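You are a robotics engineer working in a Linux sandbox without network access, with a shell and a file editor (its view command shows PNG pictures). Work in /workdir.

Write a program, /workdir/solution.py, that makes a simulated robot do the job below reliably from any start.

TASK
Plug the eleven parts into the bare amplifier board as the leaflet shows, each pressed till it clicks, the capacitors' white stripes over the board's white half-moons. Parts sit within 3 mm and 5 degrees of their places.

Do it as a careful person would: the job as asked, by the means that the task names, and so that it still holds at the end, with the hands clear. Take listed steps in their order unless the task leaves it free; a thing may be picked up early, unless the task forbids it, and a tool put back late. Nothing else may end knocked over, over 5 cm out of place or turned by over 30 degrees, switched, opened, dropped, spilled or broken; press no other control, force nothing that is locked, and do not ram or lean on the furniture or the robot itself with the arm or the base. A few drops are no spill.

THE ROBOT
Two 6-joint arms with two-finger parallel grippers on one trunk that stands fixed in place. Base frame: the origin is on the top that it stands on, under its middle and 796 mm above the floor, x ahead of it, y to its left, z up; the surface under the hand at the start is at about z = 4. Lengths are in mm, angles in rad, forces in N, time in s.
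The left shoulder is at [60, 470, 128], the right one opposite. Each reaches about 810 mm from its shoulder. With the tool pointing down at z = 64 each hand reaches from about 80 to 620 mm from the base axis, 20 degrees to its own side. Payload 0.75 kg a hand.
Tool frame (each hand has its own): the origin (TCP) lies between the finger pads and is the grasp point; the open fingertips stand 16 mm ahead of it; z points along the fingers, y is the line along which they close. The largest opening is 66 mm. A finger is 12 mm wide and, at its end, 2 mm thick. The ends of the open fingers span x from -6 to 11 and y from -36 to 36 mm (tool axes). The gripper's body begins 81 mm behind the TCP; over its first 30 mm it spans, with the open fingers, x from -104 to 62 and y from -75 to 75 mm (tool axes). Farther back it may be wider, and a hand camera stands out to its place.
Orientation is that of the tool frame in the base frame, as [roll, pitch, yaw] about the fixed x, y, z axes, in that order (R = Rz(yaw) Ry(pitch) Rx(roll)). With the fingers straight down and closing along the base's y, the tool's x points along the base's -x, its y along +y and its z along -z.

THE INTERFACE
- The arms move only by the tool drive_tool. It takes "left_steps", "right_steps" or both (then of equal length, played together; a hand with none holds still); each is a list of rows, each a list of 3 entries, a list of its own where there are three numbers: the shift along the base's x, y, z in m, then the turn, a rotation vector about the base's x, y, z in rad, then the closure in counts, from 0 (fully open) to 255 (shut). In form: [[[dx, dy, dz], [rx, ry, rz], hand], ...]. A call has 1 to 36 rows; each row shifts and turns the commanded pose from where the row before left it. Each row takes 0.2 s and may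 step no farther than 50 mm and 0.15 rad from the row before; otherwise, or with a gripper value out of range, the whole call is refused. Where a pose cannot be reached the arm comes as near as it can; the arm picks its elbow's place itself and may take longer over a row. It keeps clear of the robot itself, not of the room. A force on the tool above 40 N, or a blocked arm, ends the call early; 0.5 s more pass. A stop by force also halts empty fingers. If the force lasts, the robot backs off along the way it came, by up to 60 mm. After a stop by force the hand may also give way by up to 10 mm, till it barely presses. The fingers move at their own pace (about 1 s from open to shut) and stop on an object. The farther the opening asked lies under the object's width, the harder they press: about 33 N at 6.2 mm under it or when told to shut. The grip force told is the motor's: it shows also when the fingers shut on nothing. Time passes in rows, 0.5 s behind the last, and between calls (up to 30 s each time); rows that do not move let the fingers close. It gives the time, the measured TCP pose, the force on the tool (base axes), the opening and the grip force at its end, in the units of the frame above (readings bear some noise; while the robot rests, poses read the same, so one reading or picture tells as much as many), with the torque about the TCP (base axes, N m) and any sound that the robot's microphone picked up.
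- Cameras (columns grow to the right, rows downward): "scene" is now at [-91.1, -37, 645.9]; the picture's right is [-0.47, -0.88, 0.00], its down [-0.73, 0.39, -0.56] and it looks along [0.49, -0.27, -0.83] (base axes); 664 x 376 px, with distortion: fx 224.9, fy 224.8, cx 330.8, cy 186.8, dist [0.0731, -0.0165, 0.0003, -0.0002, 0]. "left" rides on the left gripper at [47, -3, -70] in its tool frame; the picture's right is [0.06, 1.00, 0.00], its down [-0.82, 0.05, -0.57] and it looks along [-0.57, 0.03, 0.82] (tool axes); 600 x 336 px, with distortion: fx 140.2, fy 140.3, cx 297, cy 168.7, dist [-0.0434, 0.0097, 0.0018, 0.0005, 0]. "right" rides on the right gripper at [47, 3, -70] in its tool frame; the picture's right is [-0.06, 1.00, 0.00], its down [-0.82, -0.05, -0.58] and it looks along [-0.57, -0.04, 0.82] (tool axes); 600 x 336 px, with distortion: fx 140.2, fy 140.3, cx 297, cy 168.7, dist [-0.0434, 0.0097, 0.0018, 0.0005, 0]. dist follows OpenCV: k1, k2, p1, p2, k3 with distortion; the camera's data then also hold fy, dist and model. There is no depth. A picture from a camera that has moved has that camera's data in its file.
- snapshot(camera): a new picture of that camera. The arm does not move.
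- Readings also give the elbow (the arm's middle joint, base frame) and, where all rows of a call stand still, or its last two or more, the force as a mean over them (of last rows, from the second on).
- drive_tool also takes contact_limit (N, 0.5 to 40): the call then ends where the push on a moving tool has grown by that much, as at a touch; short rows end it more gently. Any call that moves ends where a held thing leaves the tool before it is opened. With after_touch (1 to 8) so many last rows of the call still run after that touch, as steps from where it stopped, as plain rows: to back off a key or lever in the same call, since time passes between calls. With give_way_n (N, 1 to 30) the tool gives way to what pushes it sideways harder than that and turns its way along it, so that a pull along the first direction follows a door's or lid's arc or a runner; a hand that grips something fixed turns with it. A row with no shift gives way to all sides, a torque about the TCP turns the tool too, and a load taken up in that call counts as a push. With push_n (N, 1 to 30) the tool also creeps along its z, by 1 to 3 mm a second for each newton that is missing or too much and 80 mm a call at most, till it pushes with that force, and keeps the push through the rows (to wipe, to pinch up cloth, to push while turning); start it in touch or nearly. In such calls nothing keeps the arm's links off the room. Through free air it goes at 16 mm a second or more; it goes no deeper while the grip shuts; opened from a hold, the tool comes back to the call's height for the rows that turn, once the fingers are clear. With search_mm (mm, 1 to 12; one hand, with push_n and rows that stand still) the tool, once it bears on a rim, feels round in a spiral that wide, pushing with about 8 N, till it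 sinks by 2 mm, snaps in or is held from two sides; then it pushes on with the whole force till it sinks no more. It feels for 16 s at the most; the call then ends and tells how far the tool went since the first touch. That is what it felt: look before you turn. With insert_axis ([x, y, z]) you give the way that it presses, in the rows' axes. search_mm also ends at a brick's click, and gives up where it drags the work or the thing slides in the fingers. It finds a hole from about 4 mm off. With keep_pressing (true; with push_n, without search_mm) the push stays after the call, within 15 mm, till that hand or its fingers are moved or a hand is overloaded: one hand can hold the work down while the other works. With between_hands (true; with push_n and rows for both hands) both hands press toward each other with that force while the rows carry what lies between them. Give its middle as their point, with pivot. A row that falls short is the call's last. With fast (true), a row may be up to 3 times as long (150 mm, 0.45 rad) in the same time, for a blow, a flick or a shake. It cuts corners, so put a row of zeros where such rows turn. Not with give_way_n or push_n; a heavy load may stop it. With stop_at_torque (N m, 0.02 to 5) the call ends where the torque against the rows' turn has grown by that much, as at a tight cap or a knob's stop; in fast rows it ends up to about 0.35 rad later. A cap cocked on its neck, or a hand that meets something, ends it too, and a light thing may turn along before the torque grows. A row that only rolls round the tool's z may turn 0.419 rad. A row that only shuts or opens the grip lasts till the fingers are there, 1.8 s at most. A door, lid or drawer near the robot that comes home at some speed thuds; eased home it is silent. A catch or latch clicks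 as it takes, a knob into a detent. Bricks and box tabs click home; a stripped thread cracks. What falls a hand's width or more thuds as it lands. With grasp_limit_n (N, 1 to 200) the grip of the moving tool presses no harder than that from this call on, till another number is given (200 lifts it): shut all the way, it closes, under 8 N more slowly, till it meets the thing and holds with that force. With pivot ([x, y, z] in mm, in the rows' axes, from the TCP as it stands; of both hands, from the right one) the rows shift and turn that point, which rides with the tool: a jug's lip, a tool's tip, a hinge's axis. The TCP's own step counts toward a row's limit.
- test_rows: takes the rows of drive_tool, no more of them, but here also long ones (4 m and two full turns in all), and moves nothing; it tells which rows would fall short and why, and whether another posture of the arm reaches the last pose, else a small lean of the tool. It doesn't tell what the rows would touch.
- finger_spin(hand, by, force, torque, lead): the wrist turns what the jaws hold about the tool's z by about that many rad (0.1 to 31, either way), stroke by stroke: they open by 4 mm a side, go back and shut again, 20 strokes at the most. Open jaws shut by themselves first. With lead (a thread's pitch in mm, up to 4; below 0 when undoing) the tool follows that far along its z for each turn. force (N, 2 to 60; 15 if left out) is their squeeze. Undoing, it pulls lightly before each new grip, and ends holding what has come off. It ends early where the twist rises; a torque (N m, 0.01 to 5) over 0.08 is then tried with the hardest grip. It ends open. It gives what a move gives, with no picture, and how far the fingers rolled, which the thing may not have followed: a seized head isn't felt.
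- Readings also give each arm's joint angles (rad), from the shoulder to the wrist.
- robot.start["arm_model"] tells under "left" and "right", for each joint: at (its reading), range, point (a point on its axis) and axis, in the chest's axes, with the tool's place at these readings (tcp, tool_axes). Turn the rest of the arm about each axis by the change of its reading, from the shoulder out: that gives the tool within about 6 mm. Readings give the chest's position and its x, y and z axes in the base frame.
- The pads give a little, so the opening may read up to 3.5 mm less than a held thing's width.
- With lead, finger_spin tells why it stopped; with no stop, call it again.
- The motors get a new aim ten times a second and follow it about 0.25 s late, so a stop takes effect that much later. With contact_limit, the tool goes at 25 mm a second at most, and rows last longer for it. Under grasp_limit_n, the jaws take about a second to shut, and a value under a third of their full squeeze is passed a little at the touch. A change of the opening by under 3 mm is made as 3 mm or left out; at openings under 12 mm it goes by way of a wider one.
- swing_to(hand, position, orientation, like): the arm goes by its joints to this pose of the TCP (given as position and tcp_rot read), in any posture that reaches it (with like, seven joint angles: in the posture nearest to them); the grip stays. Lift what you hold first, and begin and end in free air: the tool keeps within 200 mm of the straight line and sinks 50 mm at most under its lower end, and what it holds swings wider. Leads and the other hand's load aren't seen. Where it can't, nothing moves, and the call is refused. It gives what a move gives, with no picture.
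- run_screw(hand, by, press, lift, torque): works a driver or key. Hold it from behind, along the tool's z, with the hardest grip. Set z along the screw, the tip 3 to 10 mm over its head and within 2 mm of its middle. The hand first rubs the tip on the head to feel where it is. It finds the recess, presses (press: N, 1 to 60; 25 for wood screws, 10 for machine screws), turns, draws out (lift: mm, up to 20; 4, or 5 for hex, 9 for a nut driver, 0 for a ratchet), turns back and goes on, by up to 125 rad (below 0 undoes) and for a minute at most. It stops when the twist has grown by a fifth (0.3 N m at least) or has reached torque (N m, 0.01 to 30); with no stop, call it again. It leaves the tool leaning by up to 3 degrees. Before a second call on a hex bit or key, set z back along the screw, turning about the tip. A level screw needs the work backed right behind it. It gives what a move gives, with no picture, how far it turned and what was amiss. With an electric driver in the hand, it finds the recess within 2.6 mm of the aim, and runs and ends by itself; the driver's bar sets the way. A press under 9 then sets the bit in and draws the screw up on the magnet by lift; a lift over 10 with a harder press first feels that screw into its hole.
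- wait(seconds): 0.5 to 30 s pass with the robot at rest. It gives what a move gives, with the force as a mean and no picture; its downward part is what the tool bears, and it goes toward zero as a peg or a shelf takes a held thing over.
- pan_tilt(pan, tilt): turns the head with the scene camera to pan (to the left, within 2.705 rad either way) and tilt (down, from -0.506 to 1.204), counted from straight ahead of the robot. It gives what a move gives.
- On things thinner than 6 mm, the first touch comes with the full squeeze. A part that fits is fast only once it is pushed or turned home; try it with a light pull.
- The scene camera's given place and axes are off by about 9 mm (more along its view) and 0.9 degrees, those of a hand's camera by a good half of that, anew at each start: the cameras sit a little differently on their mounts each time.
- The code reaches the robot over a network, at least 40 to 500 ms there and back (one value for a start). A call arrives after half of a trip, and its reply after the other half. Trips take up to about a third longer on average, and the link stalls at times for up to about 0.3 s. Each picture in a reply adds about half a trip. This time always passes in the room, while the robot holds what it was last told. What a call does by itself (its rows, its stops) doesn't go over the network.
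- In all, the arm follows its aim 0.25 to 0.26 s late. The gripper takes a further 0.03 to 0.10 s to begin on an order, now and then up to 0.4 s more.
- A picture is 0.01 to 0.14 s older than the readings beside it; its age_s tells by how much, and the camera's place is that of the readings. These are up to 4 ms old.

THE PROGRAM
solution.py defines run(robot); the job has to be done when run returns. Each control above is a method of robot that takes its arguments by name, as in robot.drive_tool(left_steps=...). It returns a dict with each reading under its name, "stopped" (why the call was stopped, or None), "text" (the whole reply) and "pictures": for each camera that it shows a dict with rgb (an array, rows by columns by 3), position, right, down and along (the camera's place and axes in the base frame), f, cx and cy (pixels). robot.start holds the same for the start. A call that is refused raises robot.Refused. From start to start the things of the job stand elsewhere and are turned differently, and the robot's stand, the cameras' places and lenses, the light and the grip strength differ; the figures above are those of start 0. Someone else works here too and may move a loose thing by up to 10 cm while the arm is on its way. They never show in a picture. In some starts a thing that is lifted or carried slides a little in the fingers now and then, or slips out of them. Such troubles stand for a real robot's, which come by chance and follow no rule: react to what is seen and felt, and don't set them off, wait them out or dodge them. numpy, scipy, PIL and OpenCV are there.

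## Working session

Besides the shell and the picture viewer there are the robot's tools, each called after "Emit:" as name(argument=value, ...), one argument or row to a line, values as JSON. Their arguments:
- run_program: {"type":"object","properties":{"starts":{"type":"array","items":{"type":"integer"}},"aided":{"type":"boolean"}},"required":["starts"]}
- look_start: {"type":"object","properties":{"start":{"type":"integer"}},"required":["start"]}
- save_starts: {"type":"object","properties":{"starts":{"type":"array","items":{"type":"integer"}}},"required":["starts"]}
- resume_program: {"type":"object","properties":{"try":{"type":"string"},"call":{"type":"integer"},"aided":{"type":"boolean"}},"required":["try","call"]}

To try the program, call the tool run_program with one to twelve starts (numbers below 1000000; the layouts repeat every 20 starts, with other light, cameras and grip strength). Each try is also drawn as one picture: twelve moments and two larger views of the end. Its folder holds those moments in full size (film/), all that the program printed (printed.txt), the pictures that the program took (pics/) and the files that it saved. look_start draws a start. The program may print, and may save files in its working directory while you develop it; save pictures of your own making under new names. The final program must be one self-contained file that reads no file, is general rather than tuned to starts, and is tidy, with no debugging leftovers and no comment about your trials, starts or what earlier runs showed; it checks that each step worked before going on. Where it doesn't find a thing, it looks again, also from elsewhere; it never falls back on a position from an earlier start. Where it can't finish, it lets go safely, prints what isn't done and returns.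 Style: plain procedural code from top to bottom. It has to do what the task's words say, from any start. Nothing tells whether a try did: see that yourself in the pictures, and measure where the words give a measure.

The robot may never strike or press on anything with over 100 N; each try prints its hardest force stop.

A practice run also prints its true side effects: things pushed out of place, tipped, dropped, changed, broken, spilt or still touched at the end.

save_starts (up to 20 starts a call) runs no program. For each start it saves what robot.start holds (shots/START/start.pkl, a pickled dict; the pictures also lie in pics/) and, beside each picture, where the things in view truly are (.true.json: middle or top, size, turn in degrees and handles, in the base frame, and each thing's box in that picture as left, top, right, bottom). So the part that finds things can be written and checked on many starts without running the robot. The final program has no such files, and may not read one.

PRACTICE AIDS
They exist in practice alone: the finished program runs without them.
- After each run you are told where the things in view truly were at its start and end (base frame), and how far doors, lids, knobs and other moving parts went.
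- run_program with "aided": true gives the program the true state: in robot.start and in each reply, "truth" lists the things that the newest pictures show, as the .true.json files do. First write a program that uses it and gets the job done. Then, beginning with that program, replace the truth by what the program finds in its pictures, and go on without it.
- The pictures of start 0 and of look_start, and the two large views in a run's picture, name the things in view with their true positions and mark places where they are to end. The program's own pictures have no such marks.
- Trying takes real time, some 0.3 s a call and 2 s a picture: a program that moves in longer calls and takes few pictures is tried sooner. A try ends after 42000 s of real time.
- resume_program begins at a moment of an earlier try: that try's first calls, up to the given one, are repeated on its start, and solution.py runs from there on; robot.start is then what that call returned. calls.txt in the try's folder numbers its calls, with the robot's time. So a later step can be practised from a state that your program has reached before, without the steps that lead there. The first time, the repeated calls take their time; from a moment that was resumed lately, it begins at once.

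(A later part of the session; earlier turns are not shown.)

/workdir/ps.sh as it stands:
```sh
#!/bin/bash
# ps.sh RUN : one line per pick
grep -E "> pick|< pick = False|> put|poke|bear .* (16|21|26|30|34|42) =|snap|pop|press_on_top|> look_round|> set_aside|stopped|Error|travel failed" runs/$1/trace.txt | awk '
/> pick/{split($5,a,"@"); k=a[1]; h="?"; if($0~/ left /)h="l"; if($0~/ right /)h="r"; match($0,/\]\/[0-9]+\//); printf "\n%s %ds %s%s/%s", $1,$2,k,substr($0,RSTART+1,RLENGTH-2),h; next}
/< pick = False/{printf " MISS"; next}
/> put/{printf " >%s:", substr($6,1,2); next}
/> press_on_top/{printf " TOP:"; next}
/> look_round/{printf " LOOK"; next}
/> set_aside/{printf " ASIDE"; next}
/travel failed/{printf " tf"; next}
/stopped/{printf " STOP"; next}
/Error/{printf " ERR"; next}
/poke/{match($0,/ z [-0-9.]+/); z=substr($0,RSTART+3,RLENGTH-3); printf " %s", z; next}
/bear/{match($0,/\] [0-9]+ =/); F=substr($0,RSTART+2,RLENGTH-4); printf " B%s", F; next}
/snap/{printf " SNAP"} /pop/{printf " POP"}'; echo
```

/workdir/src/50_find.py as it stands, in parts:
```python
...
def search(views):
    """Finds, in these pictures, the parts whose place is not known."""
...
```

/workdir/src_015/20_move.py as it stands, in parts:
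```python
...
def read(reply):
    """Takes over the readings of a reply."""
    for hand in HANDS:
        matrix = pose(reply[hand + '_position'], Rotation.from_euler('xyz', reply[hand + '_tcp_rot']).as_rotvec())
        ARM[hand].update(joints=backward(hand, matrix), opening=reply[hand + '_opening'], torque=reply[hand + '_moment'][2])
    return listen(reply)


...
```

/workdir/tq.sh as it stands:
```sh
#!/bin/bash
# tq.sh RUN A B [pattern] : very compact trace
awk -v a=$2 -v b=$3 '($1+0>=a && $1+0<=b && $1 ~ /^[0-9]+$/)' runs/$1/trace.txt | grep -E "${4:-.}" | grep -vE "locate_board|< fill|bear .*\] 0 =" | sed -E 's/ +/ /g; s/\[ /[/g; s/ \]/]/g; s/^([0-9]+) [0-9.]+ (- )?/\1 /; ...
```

```bash
cd /workdir; cat src/20_move.py | sed -n '/^def bear/,/^def travel/p' | head -60; cat > u19.py <<'E'
import glob,re,numpy as np,sys
for d in sorted(sum([glob.glob('runs/%s_*'%a) for a in sys.argv[1:]],[])):
    L=open(d+'/trace.txt').read().split('\n'); kind=None; yaw=None
    for i,l in enumerate(L):
        m=re.search(r'> pick (\w+)',l)
        if m: kind=m[1]
        m=re.search(r'measure_grip.*TR d.*? yaw (\S+)',l)
        if m: yaw=m[1]
        if '- anchored' in l and kind in('blue','tall'):
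            B=[x for x in L[i-5:i] if '- bear' in x][-3:]
            mz=[float(x.split()[-1]) for x in B]; dz=[float(re.search(r'moved \[(.*?)\]',x)[1].split()[2]) for x in B]
            nxt=[x for x in L[i-4:i+16] if 'snap' in x or 'poke' in x and L.index(x)>i or '< put' in x]
            print(d[-3:],l.split()[0],kind,'F',l.split()[5],'yaw',yaw,'mid %.2f'%((mz[0]+mz[1])/2),'span %.2f'%(mz[1]-mz[0]),dz,'snap' if nxt and 'snap' in nxt[0] else 'poke' if nxt and 'poke' in nxt[0] else '-')
E
python3 u19.py 014 015 | awk '{printf "%s | ", $0; if(NR%2==0) print ""}'
```

```text
def bear(hand, point, force, twisted=0.0, anchor=None):
    """Has a point of the tool push straight down with a force; with no force the joints go slack where they are.

    The tool may also be twisted about the vertical by so many degrees, and drawn toward standing over a spot.
    """
    tool = tool_pose(hand)
    spot = apply(tool, point)
    aside = (0, 0) if anchor is None else np.clip(anchor - spot, -2, 2)[:2]
    moved = shift(*aside) @ shift(*spot) @ turn('z', twisted) @ shift(*-spot) @ tool
    joints = ARM[hand]['joints'] + joints_for(hand, moved) - joints_for(hand, tool)
    heights = np.array([apply(tool_pose(hand, joints + step), point)[2] for step in np.eye(7, 6) * 1e-4])
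    wind = force * (heights[6] - heights[:6]) * 1e4 / JOINT_STIFFNESS
    sides = ARM[hand]['sides'] = np.clip(wind / play(joints), -1, 1)
    return drive(hand, [motor_aim(joints, sides) + wind], 6)


def set_opening(hand, opening):
    ARM[hand]['closure'] = int(round(np.clip(255 * (1 - opening / WIDEST), 0, 255)))
    return drive(hand, [])


# ---------------------------------------------------------------- keeping clear

CELL = 1.5
MAP_ORIGIN = np.array([0.0, -660.0])
MAP_SHAPE = (440, 880)


def cells(points):
    return (np.asarray(points)[..., :2] - MAP_ORIGIN) / CELL


def raise_map(heights, points):
    """Enters a convex thing into a height map."""
    outline = cv2.convexHull(np.round(cells(points)[:, ::-1] * 16).astype(np.int32))
    mask = cv2.fillConvexPoly(np.zeros(MAP_SHAPE, np.uint8), outline, 1, shift=4) > 0
    heights[mask] = np.maximum(heights[mask], points[:, 2].max())


def headroom(heights, poses, points):
    """The least height of the points over the map, for one pose or an array of poses."""
    world = (poses[..., :3, :3] @ points.T + poses[..., :3, 3:]).astype(np.float32)
    rows = np.clip((world[..., 0, :] - MAP_ORIGIN[0]) / CELL + 0.5, 0, MAP_SHAPE[0] - 1).astype(int)
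    columns = np.clip((world[..., 1, :] - MAP_ORIGIN[1]) / CELL + 0.5, 0, MAP_SHAPE[1] - 1).astype(int)
    return (world[..., 2, :] - heights[rows, columns]).min(-1)


def widened(heights, margin):
    size = 2 * int(round(abs(margin) / CELL)) + 1
    return (cv2.dilate if margin > 0 else cv2.erode)(heights, cv2.getStructuringElement(cv2.MORPH_ELLIPSE, (size, size)))


def hand_points(hand):
    """Points on the gripper and on what it holds."""
    points = [finger_points(ARM[hand]['opening']), BODY_POINTS]
    part = ARM[hand]['held']
    if part is not None:
        points.append(apply(part['in hand'], part['shape']['hull']))
    return np.concatenate(points)

100 553 tall F 15 yaw -1 mid -0.05 span 0.24 [-0.3, -1.2, -0.2] snap | 103 445 blue F 15 yaw -2 mid 0.03 span 0.17 [-1.2, -1.2, -0.2] - | 
103 452 blue F 10 yaw -2 mid 0.06 span 0.20 [-0.3, -1.3, -0.1] - | 103 748 tall F 15 yaw -0 mid 0.02 span 0.25 [-0.6, -1.0, -0.2] snap | 
104 640 blue F 15 yaw -5 mid 0.02 span 0.19 [-1.8, -3.0, -0.2] - | 104 647 blue F 10 yaw -5 mid 0.08 span 0.31 [-0.0, -0.0, 0.1] - | 
104 761 tall F 15 yaw 1 mid -0.00 span 0.23 [-0.9, -1.0, -0.3] - | 104 766 tall F 10 yaw 1 mid 0.01 span 0.41 [-0.2, -0.2, -0.0] - | 
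105 345 blue F 15 yaw -4 mid -0.06 span 0.05 [-4.7, -1.8, -1.8] snap | 109 526 blue F 10 yaw -3 mid 0.04 span 0.21 [0.0, -0.1, 0.1] - | 
111 656 tall F 15 yaw -3 mid 0.04 span 0.13 [-0.1, -0.1, -0.2] - | 111 665 tall F 10 yaw -3 mid -0.01 span 0.14 [-0.4, -0.5, -0.0] - | 
115 447 tall F 10 yaw 2 mid 0.04 span 0.55 [0.2, 0.1, -0.0] - | 116 516 tall F 15 yaw -1 mid 0.02 span 0.25 [-0.8, -1.6, -0.5] - | 
116 524 tall F 10 yaw -1 mid 0.01 span 0.37 [-0.1, 0.0, 0.0] - | 119 362 blue F 15 yaw -1 mid -0.01 span 0.13 [-0.8, -1.9, -3.0] - | 
119 365 blue F 10 yaw -1 mid -0.05 span 0.19 [-0.8, -1.1, -0.2] - | 119 506 tall F 15 yaw 1 mid 0.06 span 0.14 [-1.5, -1.9, -0.4] - | 
119 512 tall F 10 yaw 1 mid 0.02 span 0.25 [-0.1, -0.5, -0.0] - | 123 483 blue F 15 yaw -18 mid 0.02 span 0.14 [-2.2, -0.5, -0.6] - | 
123 491 blue F 10 yaw -18 mid 0.07 span 0.14 [-1.1, -0.3, -0.5] - | 128 626 tall F 15 yaw 1 mid -0.03 span 0.23 [-0.4, -0.8, -2.6] snap | 
129 530 tall F 15 yaw 2 mid -0.02 span 0.25 [-0.6, -0.2, -0.3] - | 129 538 tall F 10 yaw 2 mid 0.04 span 0.40 [-2.2, 0.0, -0.0] - | 
130 474 blue F 15 yaw -3 mid 0.05 span 0.10 [-1.3, -2.9, -2.6] snap | 131 435 blue F 15 yaw -7 mid -0.01 span 0.09 [-1.3, -1.6, -0.6] - | 
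131 440 blue F 10 yaw -7 mid 0.00 span 0.23 [-2.1, -0.0, -0.1] - | 131 580 tall F 15 yaw -6 mid 0.00 span 0.22 [-2.0, -3.2, -0.1] snap | 
134 305 blue F 15 yaw -7 mid -0.00 span 0.11 [-0.6, -2.5, -0.4] - | 134 311 blue F 10 yaw -7 mid -0.03 span 0.22 [-0.5, -0.9, -0.2] - | 
136 489 tall F 15 yaw 0 mid 0.08 span 0.18 [-3.5, -2.2, 0.0] snap | 137 279 blue F 15 yaw -2 mid 0.00 span 0.26 [-1.0, -2.5, 0.0] snap | 
137 405 tall F 15 yaw -1 mid -0.05 span 0.24 [-1.1, -1.1, -0.3] - | 137 412 tall F 10 yaw -1 mid -0.04 span 0.33 [-0.5, -0.3, -0.1] - | 
137 537 tall F 15 yaw -5 mid -0.03 span 0.22 [-1.3, -1.3, -0.2] snap | 
```

```bash
cd /workdir; ./tq.sh 015_start127 484 535 "grip|poke|put|tb|work"; ./tq.sh 015_start137 479 545 "grip|poke|put|tb|work"
```

```text
484 < put 
494 grip [0 -0.1 0] [0 0 0] op 16.4 g1.58 m0.50 TR d[1.1 -0.1 0.6] yaw -4 (-93) tilt 0/0
494 > put right boardT[391 -179.8 26.1]/0/0
496 grip view [4] = None [-0.1 0 0] [0 0 0] op 16.4 g1.81 m0.78 TR d[-0.1 -0.1 1] yaw -4 (-94) tilt 0/0
499 poke [4.4 0.13 0] z 4.7 F14
501 grip view [-2 2] = None [0.8 0.1 0] [0 0 0] op 16.4 g1.30 m0.44 TR d[0 0.4 0.5] yaw -4 (-94) tilt 0/0
503 poke [-0.07 -0.37 0] z 5.6 F15
505 poke [-0.75 1.25 0] z 6.2 F16
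507 poke [0.1 0.64 0] z 6.0 F15
509 poke [0.13 -0.13 0] z 5.6 F11
511 poke [-0.87 0.05 0] z 6.3 F14
513 poke [0.21 0.61 0] z 6.0 F15
515 poke [1.31 -0.32 0] z 5.7 F16
517 grip [0 0 0] [0 0 0] op 16.4 g2.23 m0.27 TR d[-0.5 0.1 -0.3] yaw -5 (-94) tilt 2/0
517 < put = False 
517 > put right boardT[391.1 -179.9 25.7]/0/0
520 grip view [4] = None [-0.1 -0.1 0] [0 0 0] op 16.4 g2.09 m0.35 TR d[-0.7 0.5 0.4] yaw -4 (-94) tilt 1/0
523 poke [3.21 -0.69 0] z 6.2 F17
524 grip view [-2 2] = None [-0.2 0 0] [0 0 0] op 16.4 g1.78 m0.24 TR d[-0.3 0.2 0.5] yaw -4 (-94) tilt 1/0
526 poke [0.41 0.02 0] z 5.0 F14
527 work_in 0.00 
532 < put 
479 < put 
490 grip [-0.2 0 -0.1] [0 0 -1.6] op 16.5 g0.95 m0.75 TR d[-5.7 0.5 1.2] yaw -4 (93) tilt 0/1
490 > put right boardT[393.9 -176.1 25.6]/0/1
492 grip view [4] = None [0 0 0] [0 0 -0.9] op 16.5 g2.07 m0.50 TR d[-1.3 -0.9 1] yaw -4 (-92) tilt 0/0
495 poke [3.45 0.18 0] z 4.6 F15
497 grip view [-2 2] = None [0.8 0 0] [0 0 -0.1] op 16.5 g1.28 m0.66 TR d[-0.8 0.1 0.5] yaw -5 (-94) tilt 0/0
499 poke [0.39 -1.69 0] z 5.9 F12
501 poke [0.29 0.36 0] z 5.6 F15
503 poke [0.13 -1.14 -0.01] z 5.8 F12
505 poke [0.17 -0.45 -0.01] z 5.6 F11
507 poke [0.18 -0.65 0] z 5.5 F12
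509 poke [-1.15 0.62 0] z 6.5 F15
511 poke [-0.01 -0.91 0] z 5.6 F14
513 grip [0 0 0] [0 0 -1.7] op 16.5 g2.01 m0.34 TR d[-1.2 -0.3 0.2] yaw -5 (-92) tilt 2/0
513 < put = False 
513 > put right boardT[393.9 -176.6 25.2]/0/1
516 grip view [4] = None [0 -0.1 0] [0 0 -0.5] op 16.5 g1.94 m0.58 TR d[-1.6 -0.4 0.1] yaw -6 (-94) tilt 2/0
519 poke [3.81 -0.83 0] z 5.9 F16
520 grip view [-2 2] = None [0.1 0 0] [0 0 0] op 16.5 g1.74 m0.34 TR d[-0.3 0.1 0.5] yaw -5 (-94) tilt 2/0
522 poke [0.34 -0.57 -0.01] z 5.9 F14
524 poke [0.58 0.33 0] z 6.7 F15
526 poke [-0.02 0.52 -0.01] z 6.3 F14
528 poke [0.26 -0.97 0] z 5.7 F12
530 poke [-1.44 0.22 0.03] z 6.2 F15
532 poke [0.13 0.19 -0.01] z 5.5 F12
537 work_in 0.12 
542 < put 
```

```bash
cd /workdir; for r in 014_* 015_*; do :; done; for d in runs/014_* runs/015_*; do grep -A0 -E "< press_on_top" $d/trace.txt | awk '{printf "%s", $NF=="True"||$(NF-1)=="True"?"T":"F"} END{printf " "}'; done; echo; for s in 123 128 130 131 135; do echo "== $s"; grep -B4 -E "> look_round" runs/015_start$s/trace.txt | grep -E "inspect|plan|fill|look_round|pick|shove" | sed -E 's/ +/ /g' | cut -c1-150; grep -A12 "take_stock" runs/015_start$s/trace.txt | grep -E "take_stock|@None" | sed -E 's/ +/ /g' | tr '\n' ' ' ; echo; done
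```

```text
T TFT TFT T TFT T T  TFT T T TFT  FFF FFF   T TFFFF T T   T 
== 123
221 522.8 > look_round
361 874.3 < fill = True 
361 874.3 > fill 6
373 918.3 - inspect blue @None = None blue @None merit 0.72
373 918.3 > look_round
 69 146.0 - take_stock [29] = None   coole@None? 0.00 249 585.9 - take_stock [12] = None   coole@None? 0.00 406 1012.6 - take_stock [14] = None  
== 128
233 529.5 > shove dict 180
243 561.4 < shove = None 
243 561.4 > look_round
480 1184.6 < pick = False 
500 1264.3 - inspect coole@None = None coole@None merit 2.10
500 1264.3 > look_round
 69 145.2 - take_stock [29] = None  271 622.4 - take_stock [12] = None  529 1333.3 - take_stock [13] = None  
== 130
321 631.0 > shove dict -90.00
330 652.3 < shove = None 
330 652.3 > look_round
365 714.3 > shove dict -90.00
373 756.8 < shove = None 
373 756.8 > look_round
569 1130.1 < pick = False 
591 1214.5 - inspect coole@None = None coole@None merit 1.54
591 1214.5 > look_round
 73 122.4 - take_stock [31] = None  365 714.3 - take_stock [15] = None  408 817.0 - take_stock [15] = None  626 1280.3 - take_stock [15] = None  
== 131
158 347.0 < fill = True 
158 347.0 > fill 3
158 347.0 > look_round
 73 134.2 - take_stock [31] = None  193 409.0 - take_stock [15] = None  
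== 135
347 679.4 < fill = True 
347 679.4 > fill 7
347 679.4 > look_round
470 960.1 > shove dict -90.00
478 978.2 < shove = None 
478 978.2 > look_round
 73 127.9 - take_stock [31] = None   coole@None? 0.00 381 737.3 - take_stock [15] = None  513 1038.5 - take_stock [15] = None  
```

```bash
cd /workdir; for d in runs/014_*; do awk -v r=${d: -3} '/> press_on_top/{buf=r" "$1" "$5; on=1} on&&/bear/{match($0,/\] [0-9]+ = [A-Za-z]+ moved \[[^]]*\] F \[[^]]*\]/); s=substr($0,RSTART+2,RLENGTH-2); gsub(/ = True moved/,"",s); gsub(/ +/," ",s); sub(/F \[[^,]*, [^,]*,/,"F",s); buf=buf" |"s} /< press_on_top/{on=0; if($0~/False/||last~/False/) print buf, $NF; last=$0}' $d/trace.txt; done | cut -c1-260; ./tq.sh 015_start131 132 158 | grep -vE "^[0-9]+ B" | head -30
```

```text
134 inspect relay@None = None relay@None merit -1.32
134 plan relay@T[335.6 -271.5 16.1]/0/1 2 = plan(1.01 right w16) 
134 > pick relay@T[335.6 -271.5 16.1]/0/1 right T[0 3.4 21]/180/-90 15.50
136 open 31.50 op 31.8
138 refit True [0.2 0.1 0] [0 0 -0.6]TR d[-4.3 0.4 0.6] yaw -1 (-90) tilt 0/0 g2.51 m0.21
140 refit True [0.1 0.1 0] [0 0 0.4]TR d[-4.3 0.3 0.6] yaw -1 (-90) tilt 0/0 g2.14 m0.25
141 miss [-0.2 -0.4 0.1]
142 open 0 op 14.3
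143 < pick 
144 grip [0.3 -0.1 0.1] [0 0 0] op 14.3 g2.85 m0.21 TR d[-4.4 0.4 1] yaw -1 (-90) tilt 0/0
144 > put right boardT[328.6 -25.3 25.8]/0/0
146 grip view [4] = None [-0.2 0 -0.1] [0 0 0] op 14.3 g2.36 m0.50 TR d[2.4 -0.2 0.5] yaw -1 (-92) tilt 0/0
146 tb 12 [-0.5 0.1 -0.4] [0 0 0.2]
149 poke [4.09 -0.29 0] z 6.0 F14
150 grip view [-2 2] = None [0.1 0 0] [0 0 0] op 14.3 g1.52 m0.51 TR d[2 0.2 0] yaw -1 (-92) tilt 0/0
150 tb 3 [0 -0.5 0.5] [0 0 0]
152 poke [0.28 0.74 0] z 3.7 F15
153 work_in 0.00 
155 !! right snap None 
157 open 26.50 op 26.3
158 < put 
158 > fill 3
158 > look_round
```

```bash
cd /workdir; grep -A14 -m1 "take_stock" runs/015_start131/trace.txt | sed -E 's/ +/ /g' | cut -c1-90 | head -13; grep -E "inspect|take_stock" runs/015_start131/trace.txt | sed -E 's/ +/ /g' | cut -c1-120; python3 - <<'E'
import glob,re
for d in sorted(glob.glob('/workdir/runs/014_*')+glob.glob('/workdir/runs/015_*')):
    on=False; last=True
    for l in open(d+'/trace.txt'):
        if '> press_on_top' in l: buf=[d[-3:],l.split()[0],l.split()[4][:5]]; on=True
        elif on and '- bear' in l:
            m=re.search(r'\] (\d+) = \w+ moved \[(.*?)\] F \[.*?,.*?,(.*?)\]',l); buf.append('|%s: %s F%s'%(m[1],' '.join(m[2].split()),m[3].strip()[:2]))
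        elif '< press_on_top' in l:
            on=False; ok='True' in l
            if not ok or not last: print(*buf,ok)
            last=ok
E
```

```text
 73 134.2 - take_stock [31] = None 
 termi@T[328. 53.2 16. ]/0/1 1.32
 termi@T[ 337. -323.5 16.1]/0/1 1.22
 relay@T[257.2 106.7 7.4]/89/79? 1.48
 relay@T[ 335.6 -271.5 16.1]/0/1 1.33
 trans@T[386.2 154.5 16. ]/0/1 1.28
 film @T[326.9 103.3 16. ]/0/1 1.19
 choke@T[ 396.4 -296.2 16.1]/0/1 1.58
 blue @T[430. 78.9 10.6]/90/11 1.33
 tall @T[ 395.5 -246.1 16.1]/0/177 1.29
 tall @T[231.6 89.3 8.7]/90/165 1.21
 coole@T[ 402.6 -362. 27.3]/99/-168? 0.87
 73 134.2 > fill 0
 73 134.2 - take_stock [31] = None 
134 298.6 - inspect relay@None = None relay@None merit -1.32
193 409.0 - take_stock [15] = None 
198 435.4 - inspect relay@T[171.2 137.6 7.5]/89/8 = None relay@T[171.2 137.6 7.5]/89/8 merit 1.51
221 485.8 - inspect relay@T[190.9 150.7 7.4]/89/-42 = None relay@T[190.9 150.7 7.4]/89/-42 merit 1.36
336 724.1 - inspect blue @T[432.2 78.1 10.5]/90/12 = None blue @T[432.2 78.1 10.5]/90/12 merit 1.20
359 782.6 - inspect blue @T[329.1 46.2 22.5]/89/2 = None blue @T[329.1 46.2 22.5]/89/2 merit 1.01
388 866.2 - inspect blue @T[ 335. -352.2 22.6]/90/2 = None blue @T[ 335. -352.2 22.6]/90/2 merit 0.82
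507 1094.2 - inspect tall @T[232. 89.9 9.5]/91/164 = None tall @T[232. 89.9 9.5]/91/164 merit 1.06
123 494 blue |16: -3.1 4.4 -2.2 F19 |16: -0. 0. -0. F23 |21: 0. -0. 0. F26 |26: -0.1 -0.1 0. F33 |30: -0. 0. -0.1 F37 |34: -0.5 -0. 0.2 F-0 False
123 508 blue |16: -8.4 -6.5 -14.2 F2. False
124 494 coole |16: 0.5 -0. -0.3 F19 |21: 1.3 -0.1 -0.4 F23 |26: 4.2 -0.5 -1.9 F26 |26: 2.6 -0.5 -1.3 F26 |26: -0. 0.2 -0.2 F30 |30: 0. -0. -0.1 F39 |34: 0.5 -0.2 1.6 F2. False
124 513 coole |16: -7.6 -7.2 -16.6 F1. False
130 538 coole |16: 0.3 0.7 -0.9 F22 |16: 0. 0. 0. F23 |21: -0.1 0. -0. F27 |26: 0.1 -0.1 -0.1 F35 |30: 0.2 0.1 0.3 F3. False
130 551 coole |16: -0.2 -0.1 -0.3 F21 |21: 0. 0. 0. F29 |26: 0. -0.1 -0. F35 |30: 0.2 0.1 0.2 F3. False
```

```bash
cd /workdir; ./ps.sh 015_start135 | head -8; ./tq.sh 015_start135 96 132 | grep -vE "^[0-9]+ (B|open)" | head -30; ./tq.sh 015_start130 308 426 "inspect|plan|shove|pick|refit blue|miss|fail" | head -40
```

```text
78 170s termi/0/r >bo: 5.8 1.1 B16 SNAP B21
103 215s termi/179/r ASIDE
125 259s termi/90/r >ta:
148 312s termi/90/r >sl: 3.8 0.4
174 367s termi/0/r >bo: 6.2 1.1 B16 SNAP B21
197 404s relay/0/r >bo: 6.2 4.2 B16 SNAP B21
221 442s relay/0/l >bo: 6.4 5.1 SNAP
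 96 202.2 - grip view [-2 2] = None [0.2 0 0] [0 0 0] op 22.8 g1.31 m0.26 TR d[-0.2 -0.8 0] yaw 1 (-90) tilt 0/0
 96 202.2 - tb 3 [0.2 0 -0.2] [0 0 0]
 98 208.0 - B 10 [0.1 0 -3.3] F12 yaw 179.2 Mz -0.03
 98 208.0 - poke [-0.8 -0.49 0] z 1.1 F12
 99 209.2 - B 16 [0.1 0 -0.2] F21 yaw 179.2 Mz -0.10
100 !! right snap None 
103 < put 
103 > fill 1
103 plan termi@T[267.4 24 17.2]/179/0 1 = plan(5.67 right w24) 
103 > pick termi@T[267.4 24 17.2]/179/0 right T[-9.5 0 -2.9]/45/180 24.00
107 refit True [-1 -0.2 0.1] [0.5 -1 -1.3]TR d[-0.7 -1.2 -0.3] yaw 1 (-90) tilt 180/179 g3.41 m0.17
109 refit True [0 0.1 0.1] [0.5 -0.2 1.7]TR d[-0.8 -1.4 -0.4] yaw -0 (-90) tilt 180/179 g3.46 m0.16
110 miss [-1.1 -1.3 0]
111 miss [-0.7 -1 0.8]
113 < pick 
114 grip [0 0 0] [0 0 0] op 22.8 g3.56 m0.30 TR d[-0.9 -1.3 -0.3] yaw -0 (-90) tilt 180/179
114 > set_aside right
117 miss [-0.4 -0.4 0]
120 < set_aside = None 
125 inspect termi@T[191.4 -213.7 6.4]/90/38 = None termi@T[191.4 -213.7 6.4]/90/38 merit 1.63
125 plan termi@T[191.4 -213.7 6.4]/90/38 1 = plan(3.98 right w24) 
125 > pick termi@T[191.4 -213.7 6.4]/90/38 right T[-13.7 0 4.6]/90/0 24.00
128 refit True [0.2 -0.2 0] [0 0 0]TR d[0.2 -1.6 0.6] yaw -39 (-90) tilt 90/90 g2.72 m0.66
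130 refit True [0 0.1 0] [-0.3 0.3 0.2]TR d[0.2 -1.7 0.5] yaw -30 (-90) tilt 90/90 g3.47 m0.20
131 miss [0.7 -0.4 0.9]
310 inspect blue @T[423.5 14.7 10.7]/90/87 = None blue @T[423.5 14.7 10.7]/90/87 merit 1.15
310 plan blue @T[423.5 14.7 10.7]/90/87 6 = plan(inf left w13) 
310 > shove dict 90.00
315 miss [0.4 0.1 0.4]
321 < shove = None 
321 > shove dict -90.00
326 miss [-0.3 0.1 0.6]
330 < shove = None 
365 refit blue @T[422.8 15.4 10.8]/90/86 [15] 0.60 [-0.7 0.8 0] [2.2 -0.3 -0.3]TR d[1.6 -0.4 0.6] yaw 0 (-3) tilt 90/91 g2.12 m0.53
365 plan blue @T[422.8 15.4 10.8]/90/86 6 = plan(9.50 left w13) 
365 > shove dict -90.00
369 miss [-0.4 0.5 0.6]
373 < shove = None 
408 refit blue @T[423.4 15.4 10.7]/90/87 [15] 0.60 [0.6 -0.1 -0.1] [-3.7 0.6 0.3]TR d[1 -0.5 0.9] yaw -0 (-3) tilt 90/91 g2.10 m0.64
408 plan blue @T[423.4 15.4 10.7]/90/87 6 = plan(3.57 right w13) 
408 > pick blue @T[423.4 15.4 10.7]/90/87 right T[0.6 -7.8 28.9]/134/-85 13.00
412 refit True [-0.9 1.4 -0.1] [4.9 0 2]TR d[2 -1.6 0.9] yaw -2 (-3) tilt 90/90 g2.37 m0.58
414 refit True [0.1 0 -0.2] [-3.1 0.8 -0.4]TR d[1.9 -1.6 1] yaw -2 (-3) tilt 90/90 g1.69 m1.06
415 miss [-0.9 1.5 2.1]
416 miss [0.4 1.7 5.2]
417 miss [-1.3 2.8 6.2]
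418 miss [-1.7 2.9 7.6]
419 < pick = False 
426 inspect blue @T[423.5 14.7 10.5]/88/87 = None blue @T[423.5 14.7 10.5]/88/87 merit 1.18
426 plan blue @T[423.5 14.7 10.5]/88/87 6 = plan(3.31 right w13) 
426 > pick blue @T[423.5 14.7 10.5]/88/87 right T[-0.4 -12.6 16.1]/135/88 13.00
```

```bash
cd /workdir; cat src/60_plan.py
```

```text
# ---------------------------------------------------------------- planning grasps and regrasps

CONTACT = np.array([3.4, 0, 12])
GRIP_ROOM = 6.0
PAD_GIVE = 1.2


def roll_of(form, placed):
    """The turn about its axis by which a lying round part is off a flat side, in degrees."""
    return np.degrees(np.arctan2(placed[2, 1], placed[2, 0])) if form['round'] and abs(placed[2, 2]) < 0.7 else 0.0


def grasps(form, placed):
    """The tool's poses in a part's frame, with the width gripped and the drawback of each."""
    depth, width, height = form['size']
    azimuths = np.arange(0, 360, 22.5 if form['round'] else 90)
    spins = np.array([turn('z', roll_of(form, placed) + azimuth) for azimuth in azimuths])
    levels = [(level, 0.02 * max(level - 10, 0) + 0.1 * (level > height - 5)) for level in np.linspace(min(height / 2, 10), height - 4, 3)]
    asides = (0, -1.7, 1.7) if form['round'] else (0, -1.7, 1.7, -3.4, 3.4)
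    rows = [(shift(aside, 0, level) @ turn('y', angle), drawback + 0.01 * aside**2, 0)
            for (level, drawback), aside, angle in itertools.product(levels, asides, range(0, 360, 15))]
    rows += [(shift(0, 0, (height - PIN_LENGTH) / 2) @ turn('x', side) @ turn('z', skew) @ shift(aside, 0, up) @ turn('y', angle),
              0.8 + 0.05 * aside**2 + 0.1 * up + 0.04 * abs(skew), 1)
             for side, skew, aside, up, angle in itertools.product((90, -90), (0, -12, 12, -22, 22), (0, -1.7, 1.7), (0, 1.5),
                                                                   range(-30, 31, 15))]
    frames, drawbacks, endwise = (np.array(column) for column in zip(*rows))
    widths = np.where(endwise, height + PIN_LENGTH, np.where(azimuths % 180 == 0, width, depth)[:, None])
    tools = spins[:, None] @ frames @ DOWN @ shift(*-CONTACT)
    tipping = 0.35 * (form['kind'] in STRIPED) * tools[..., 1, 1] ** 2  # held along its pins, a can may swivel
    return tools.reshape(-1, 4, 4), widths.ravel(), (drawbacks + tipping).ravel()


def clearance_maps(part):
    heights = height_map(part)
    return {margin: widened(heights, margin) for margin in (-3, -1.5, 0, 1.5, 3, 6, 12)}


def crowding(tools, widths, maps):
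    """The drawback of having the gripper at these poses, from how near it comes to things."""
    costs = np.full(len(tools), np.inf)
    for margin, room, cost in ((3, 3, 1.0), (6, 6, 0.25), (12, 11, 0.0)):
        chosen = np.flatnonzero(np.isfinite(costs) | (margin == 3))
        costs[chosen[headroom(maps[margin], tools[chosen], BODY_POINTS) > room]] = cost
    for width in np.unique(widths):
        chosen = np.flatnonzero((widths == width) & np.isfinite(costs))
        extra = np.full(len(tools), np.inf)
        for margin, room, cost in ((-3, -1, 5.0), (-1.5, 0, 2.5), (0, 0.5, 1.0), (1.5, 1, 0.35), (3, 1.5, 0.1), (6, 3, 0.0)):
            chosen = chosen[headroom(maps[margin], tools[chosen], finger_points(width + GRIP_ROOM)) > room]
            extra[chosen] = cost
        costs += np.where(widths == width, extra, 0)
    return costs


def awkwardness(hand, tools):
    """The drawback of an arm's posture at these poses."""
    joints = joints_for(hand, tools)
    stretch = np.maximum(0, 0.9 - joints[:, 2]) + np.maximum(0, 0.7 - joints[:, 4])
    costs = 0.6 * stretch + 0.02 * joints[:, 3] ** 2 + 0.01 * joints[:, 5] ** 2
    return np.where(reachable(joints, 0.07) & reachable(joints_for(hand, shift(z=45) @ tools), 0.04), costs, np.inf)


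def ratings(placed, on_board, tools, widths, maps):
    """The cost of holding a part at a pose by each of these grasps, for each hand."""
    tools = placed @ tools
    leans = np.degrees(np.arccos(np.clip(-tools[:, 2, 2], -1, 1)))
    chosen = np.flatnonzero((leans < 54) & (abs(tools[:, 2, 1]) < 0.42))
    costs = np.full((2, len(tools)), np.inf)
    costs[:, chosen] = [awkwardness(hand, tools[chosen]) for hand in HANDS]
    chosen = np.flatnonzero(np.isfinite(costs).any(0))
    costs[:, chosen] += 0.5 + (2.5 if on_board else 0.15) * (leans[chosen] / 45) ** 2 + 2 * tools[chosen, 2, 1] ** 2 \
        + crowding(tools[chosen], widths[chosen], maps)
    return costs


def place_pose(place):
    """The pose of a part at a place, which goes with the board or with its stand."""
    return (place['stand']['pose'] if 'stand' in place else WORLD['board' if place['kind'] == 'board' else 'bench']) @ place['local']


def board_places(part, site):
    return [{'kind': 'board', 'site': site, 'local': shift(*SITES[site][1:3]) @ turn('z', angle), 'cost': 0.0}
            for angle in part['shape']['turns']]


def slot_places(part, maps):
    """The free places where a part can be stood in a slot."""
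    limit = STAND_SIZE[1] - part['shape']['size'][1] / 2 - 5
    places = [{'kind': 'slot', 'stand': stand, 'local': shift(x, y) @ turn('z', angle), 'cost': 0.2 + abs(y) / 600}
              for stand, x, y, angle in itertools.product(WORLD['stands'], SLOTS, np.linspace(-limit, limit, 6), (0, 180))]
    return [place for place in places if headroom(maps[6], place_pose(place), part['shape']['body']) > -2]


def side_attitudes(part, yaws):
    """The attitudes of a part on its side that suit its grasps."""
    return [turn('z', yaw) @ turn('y', 90) @ turn('z', roll - roll_of(part['shape'], part['pose']))
            for roll, yaw in itertools.product(range(0, 360, 90), yaws)]


def groove_places(part, maps):
    """The free places where a round part can be laid along a slot, which keeps it from rolling."""
    form = part['shape']
    places = [{'kind': 'groove', 'stand': stand, 'cost': 0.1,
               'local': shift(x, y, form['size'][0] / 2) @ lying @ shift(*-form['middle'])}
              for stand, x, y, lying in itertools.product(WORLD['stands'], SLOTS, (-45, 0, 45), side_attitudes(part, (90, -90)))]
    return [place for place in places if form['round'] and headroom(maps[6], place_pose(place), form['hull']) > -2]


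def table_spots(heights):
    """Free spots on the table in front of the board, one on each side and one in the middle."""
    ring = np.c_[np.r_[arc(12, np.arange(0, 360, 45)), arc(26, np.arange(0, 360, 20))], np.zeros(26)]
    spots = []
    for ys in ((200, 160, 230), (120, 90, 60), (-110, -150, -70)):
        points = apply(WORLD['bench'], corners((-170, -200, -130), ys, [TABLE_TOP]))
        spots += [point for point in points if headroom(heights, shift(*point), ring) > -2][:1]
    return spots


def table_places(part, maps):
    """Free places on the table where a part can be laid on a side."""
    form, places = part['shape'], []
    for point, lying in itertools.product(table_spots(maps[12]), side_attitudes(part, range(0, 360, 45))):
        tall = np.ptp(apply(lying, form['body'])[:, 2]) - form['size'].min()
        places.append({'kind': 'table', 'local': inverse(WORLD['bench']) @ laid(form, lying, point),
                       'cost': 0.01 * tall + 2 * form['round']})
    return places


def plan(part, site):
    """The cheapest way of a part to its site, by as many regrasps as it takes.

    Gives the hand and the grasp to begin with, the places to choose from, each with the cost that remains from there, and
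    whether the part is hard to get at.
    """
    maps = clearance_maps(part)
    tools, widths, drawbacks = grasps(part['shape'], part['pose'])
    start = ratings(part['pose'], False, tools, widths, maps) + drawbacks
    for hand, grasp in part['failed']:
        start[HANDS.index(hand)] += 1.5 * (np.linalg.norm(tools[:, :3, :3] - grasp[:3, :3], axis=(1, 2)) < 0.5)
    places, costs = [], []
    for more, enough in ((board_places(part, site), 2.3), (slot_places(part, maps), 3.3), (groove_places(part, maps), 6.0 * part['shape']['round']),
                         (table_places(part, maps), np.inf)):
        for place, old in itertools.product(more, part['visited'] + [part['pose']]):
            place['cost'] += np.less(difference(part['shape'], place_pose(place), old), (20, 0.4)).all()
        places += more
        costs += [ratings(place_pose(place), place['kind'] == 'board', tools, widths, maps) for place in more]
        table = np.array(costs)
        final = np.array([place['kind'] == 'board' for place in places])
        remaining = np.where(final, 0, np.inf)
        for _ in range(4):
            onward = (table + remaining[:, None, None]).min(0)
            remaining = np.where(final, 0, (table + drawbacks + onward).min((1, 2)) + [place['cost'] for place in places])
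        totals = start + (table + remaining[:, None, None]).min(0)
        if totals.min() < enough:
            break
    for place, cost in zip(places, remaining):
        place['remaining'] = cost
    side, index = np.unravel_index(np.argmin(totals), totals.shape)
    return {'cost': totals.min(), 'hand': HANDS[side], 'grasp': tools[index], 'width': widths[index], 'places': places,
            'cramped': start.min() > 3}


def destination(hand, part, places):
    """The best of the places for a part as it is held, or None."""
    maps, tools, widths = clearance_maps(part), inverse(part['in hand'])[None], np.array([ARM[hand]['opening'] + PAD_GIVE])
    costs = [place['remaining'] + ratings(place_pose(place), place['kind'] == 'board', tools, widths, maps)[HANDS.index(hand), 0]
             for place in places]
    return places[int(np.argmin(costs))] if np.isfinite(min(costs)) else None
```

```bash
cd /workdir && wc -l src/*.py && cat build.sh && cat src/70_main.py
```

```text
   203 src/10_base.py
   229 src/20_move.py
   388 src/30_see.py
   237 src/40_shapes.py
   544 src/50_find.py
   169 src/60_plan.py
   393 src/65_handle.py
   131 src/70_main.py
  2294 total
#!/bin/bash
# usage: build.sh [extra files]  (dev build)
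cd /workdir; cat src/[0-8]*.py devlog.py "$@" > solution.py; python -m pyflakes solution.py 2>/dev/null; python -c "import solution"; cat src/[0-8]*.py > plain.py


# ---------------------------------------------------------------- the job

# The parts that are easiest to make out come first, so that they are not taken for others.
KINDS = ('terminal', 'terminal', 'relay', 'relay', 'transformer', 'film capacitor', 'choke', 'blue capacitor',
         'tall capacitor', 'tall capacitor', 'cooler')
TRIES = 12


def start_up(robot):
    """Parks both arms out of the scene camera's way."""
    WORLD.clear()
    WORLD.update(robot=robot, stands=[], snaps=0, pops=0, rounds=0, stale=False, shoves=[])
    WORLD['parts'] = [{'shape': SHAPES[kind], 'pose': None, 'site': None, 'fast': False, 'straight': True, 'inspected': False,
                       'failed': [], 'visited': []} for kind in KINDS]
    for hand in HANDS:
        ARM[hand] = {'errors': np.zeros(len(ARM_ERRORS)), 'eye': CAMERA_MOUNTS[hand], 'tint': np.ones(3, np.float32),
                     'closure': 0, 'held': None, 'sides': np.zeros(6), 'drift': DRIFT_LIMIT}
    read(robot.start)
    for hand in HANDS:
        ARM[hand]['aim'] = ARM[hand]['joints'].copy()
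        swing(hand, backward(hand, parking_pose(hand)))


def explore():
    """Calibrates the arms and finds everything on the bench; tells whether that worked."""
    rough = WORLD['board'] = WORLD['bench'] = find_board()
    if rough is None:
        return False
    sightings, views = [], []
    for hand in ('right', 'left'):
        WORLD['leaflet'] = WORLD['bench'] @ shift(LEAFLET_FOOT - 10, 0, MAT_TOP)
        WORLD['heights'] = bench_map([])
        call_up(hand)
        taken = calibrate_hand(hand, sightings, rough)
        if taken is None:
            return False
        taken += survey(hand)
        ARM[hand]['tint'] = tint(taken)
        views += taken
    take_stock([place_view(view) for view in views])
    return True


def choose(site):
    """The part to take for a site and the plan for it, or None for both. A part that lies on the board comes first."""
    loose = [part for part in WORLD['parts'] if part['shape']['kind'] == SITES[site][0] and not part['fast']]
    for part in loose:
        if part['pose'] is not None and not (part['sure'] and (upright(part['pose']) or part['inspected'])):
            inspect(part)
    return min(((part, plan(part, site)) for part in loose if part['pose'] is not None), default=(None, None),
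               key=lambda choice: choice[1]['cost'] - 10 * lies_on(fixtures()[0], middle_of(choice[0])))


def deliver(hand, places):
    """Puts the held part down at the best place that will take it."""
    part = ARM[hand]['held']
    measure_grip(hand, look(hand))
    for _ in range(4):
        place = destination(hand, part, places)
        if place is None or put(hand, place) or not holding(hand):
            break
        for other in places:
            other['remaining'] += 0.6 * (np.linalg.norm(place_pose(other)[:3, 3] - place_pose(place)[:3, 3]) < 10)
    if holding(hand):
        set_aside(hand)


def fill(site):
    """Plugs a part into a site; tells whether it clicked in."""
    searches = 0
    for _ in range(TRIES):
        if WORLD['stale']:
            look_round()
        part, way = choose(site)
        if part is not None and (way['cramped'] or len(part['failed']) > 1) and make_room(part):
            continue
        if part is None or np.isinf(way['cost']):
            searches += 1
            if searches > 3:
                break
            WORLD['stale'] = True
            continue
        if pick(part, way['hand'], way['grasp'], way['width']):
            deliver(way['hand'], way['places'])
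            if part['site'] == site and not part['fast']:
                part['fast'] = press_on_top(part) or (part['site'] == site and press_on_top(part))
            if part['fast']:
                return True
    return False


def press_again():
    """Presses the plugged parts, the latest first, for as long as one that was heard to come out has not clicked again."""
    plugged = sorted((part for part in WORLD['parts'] if part['fast']), key=lambda part: -part['site'])
    for part in plugged:
        if WORLD['snaps'] - WORLD['pops'] < sum(other['fast'] for other in plugged):
            press_on_top(part)


def open_sites():
    return [site for site in range(len(SITES)) if not any(part['fast'] and part['site'] == site for part in WORLD['parts'])]


def free_hands():
    """Lays down what the hands hold and takes them up into free air."""
    for hand in HANDS:
        rise(hand)
        if holding(hand):
            set_aside(hand)
    WORLD['stale'] = True


def run(robot):
    start_up(robot)
    if not explore():
        print('Not done: the board was not made out, so no part is plugged in.')
        return
    for _ in range(2):
        for site in open_sites():
            try:
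                fill(site)
                press_again()
            except (robot.Refused, ValueError, cv2.error) as trouble:
                print('Broke off at a', SITES[site][0], '-', trouble)
                free_hands()
    for hand in HANDS:
        park(hand)
    if open_sites():
        print('Not done. Not plugged in:', ', '.join(SITES[site][0] for site in open_sites()))
```

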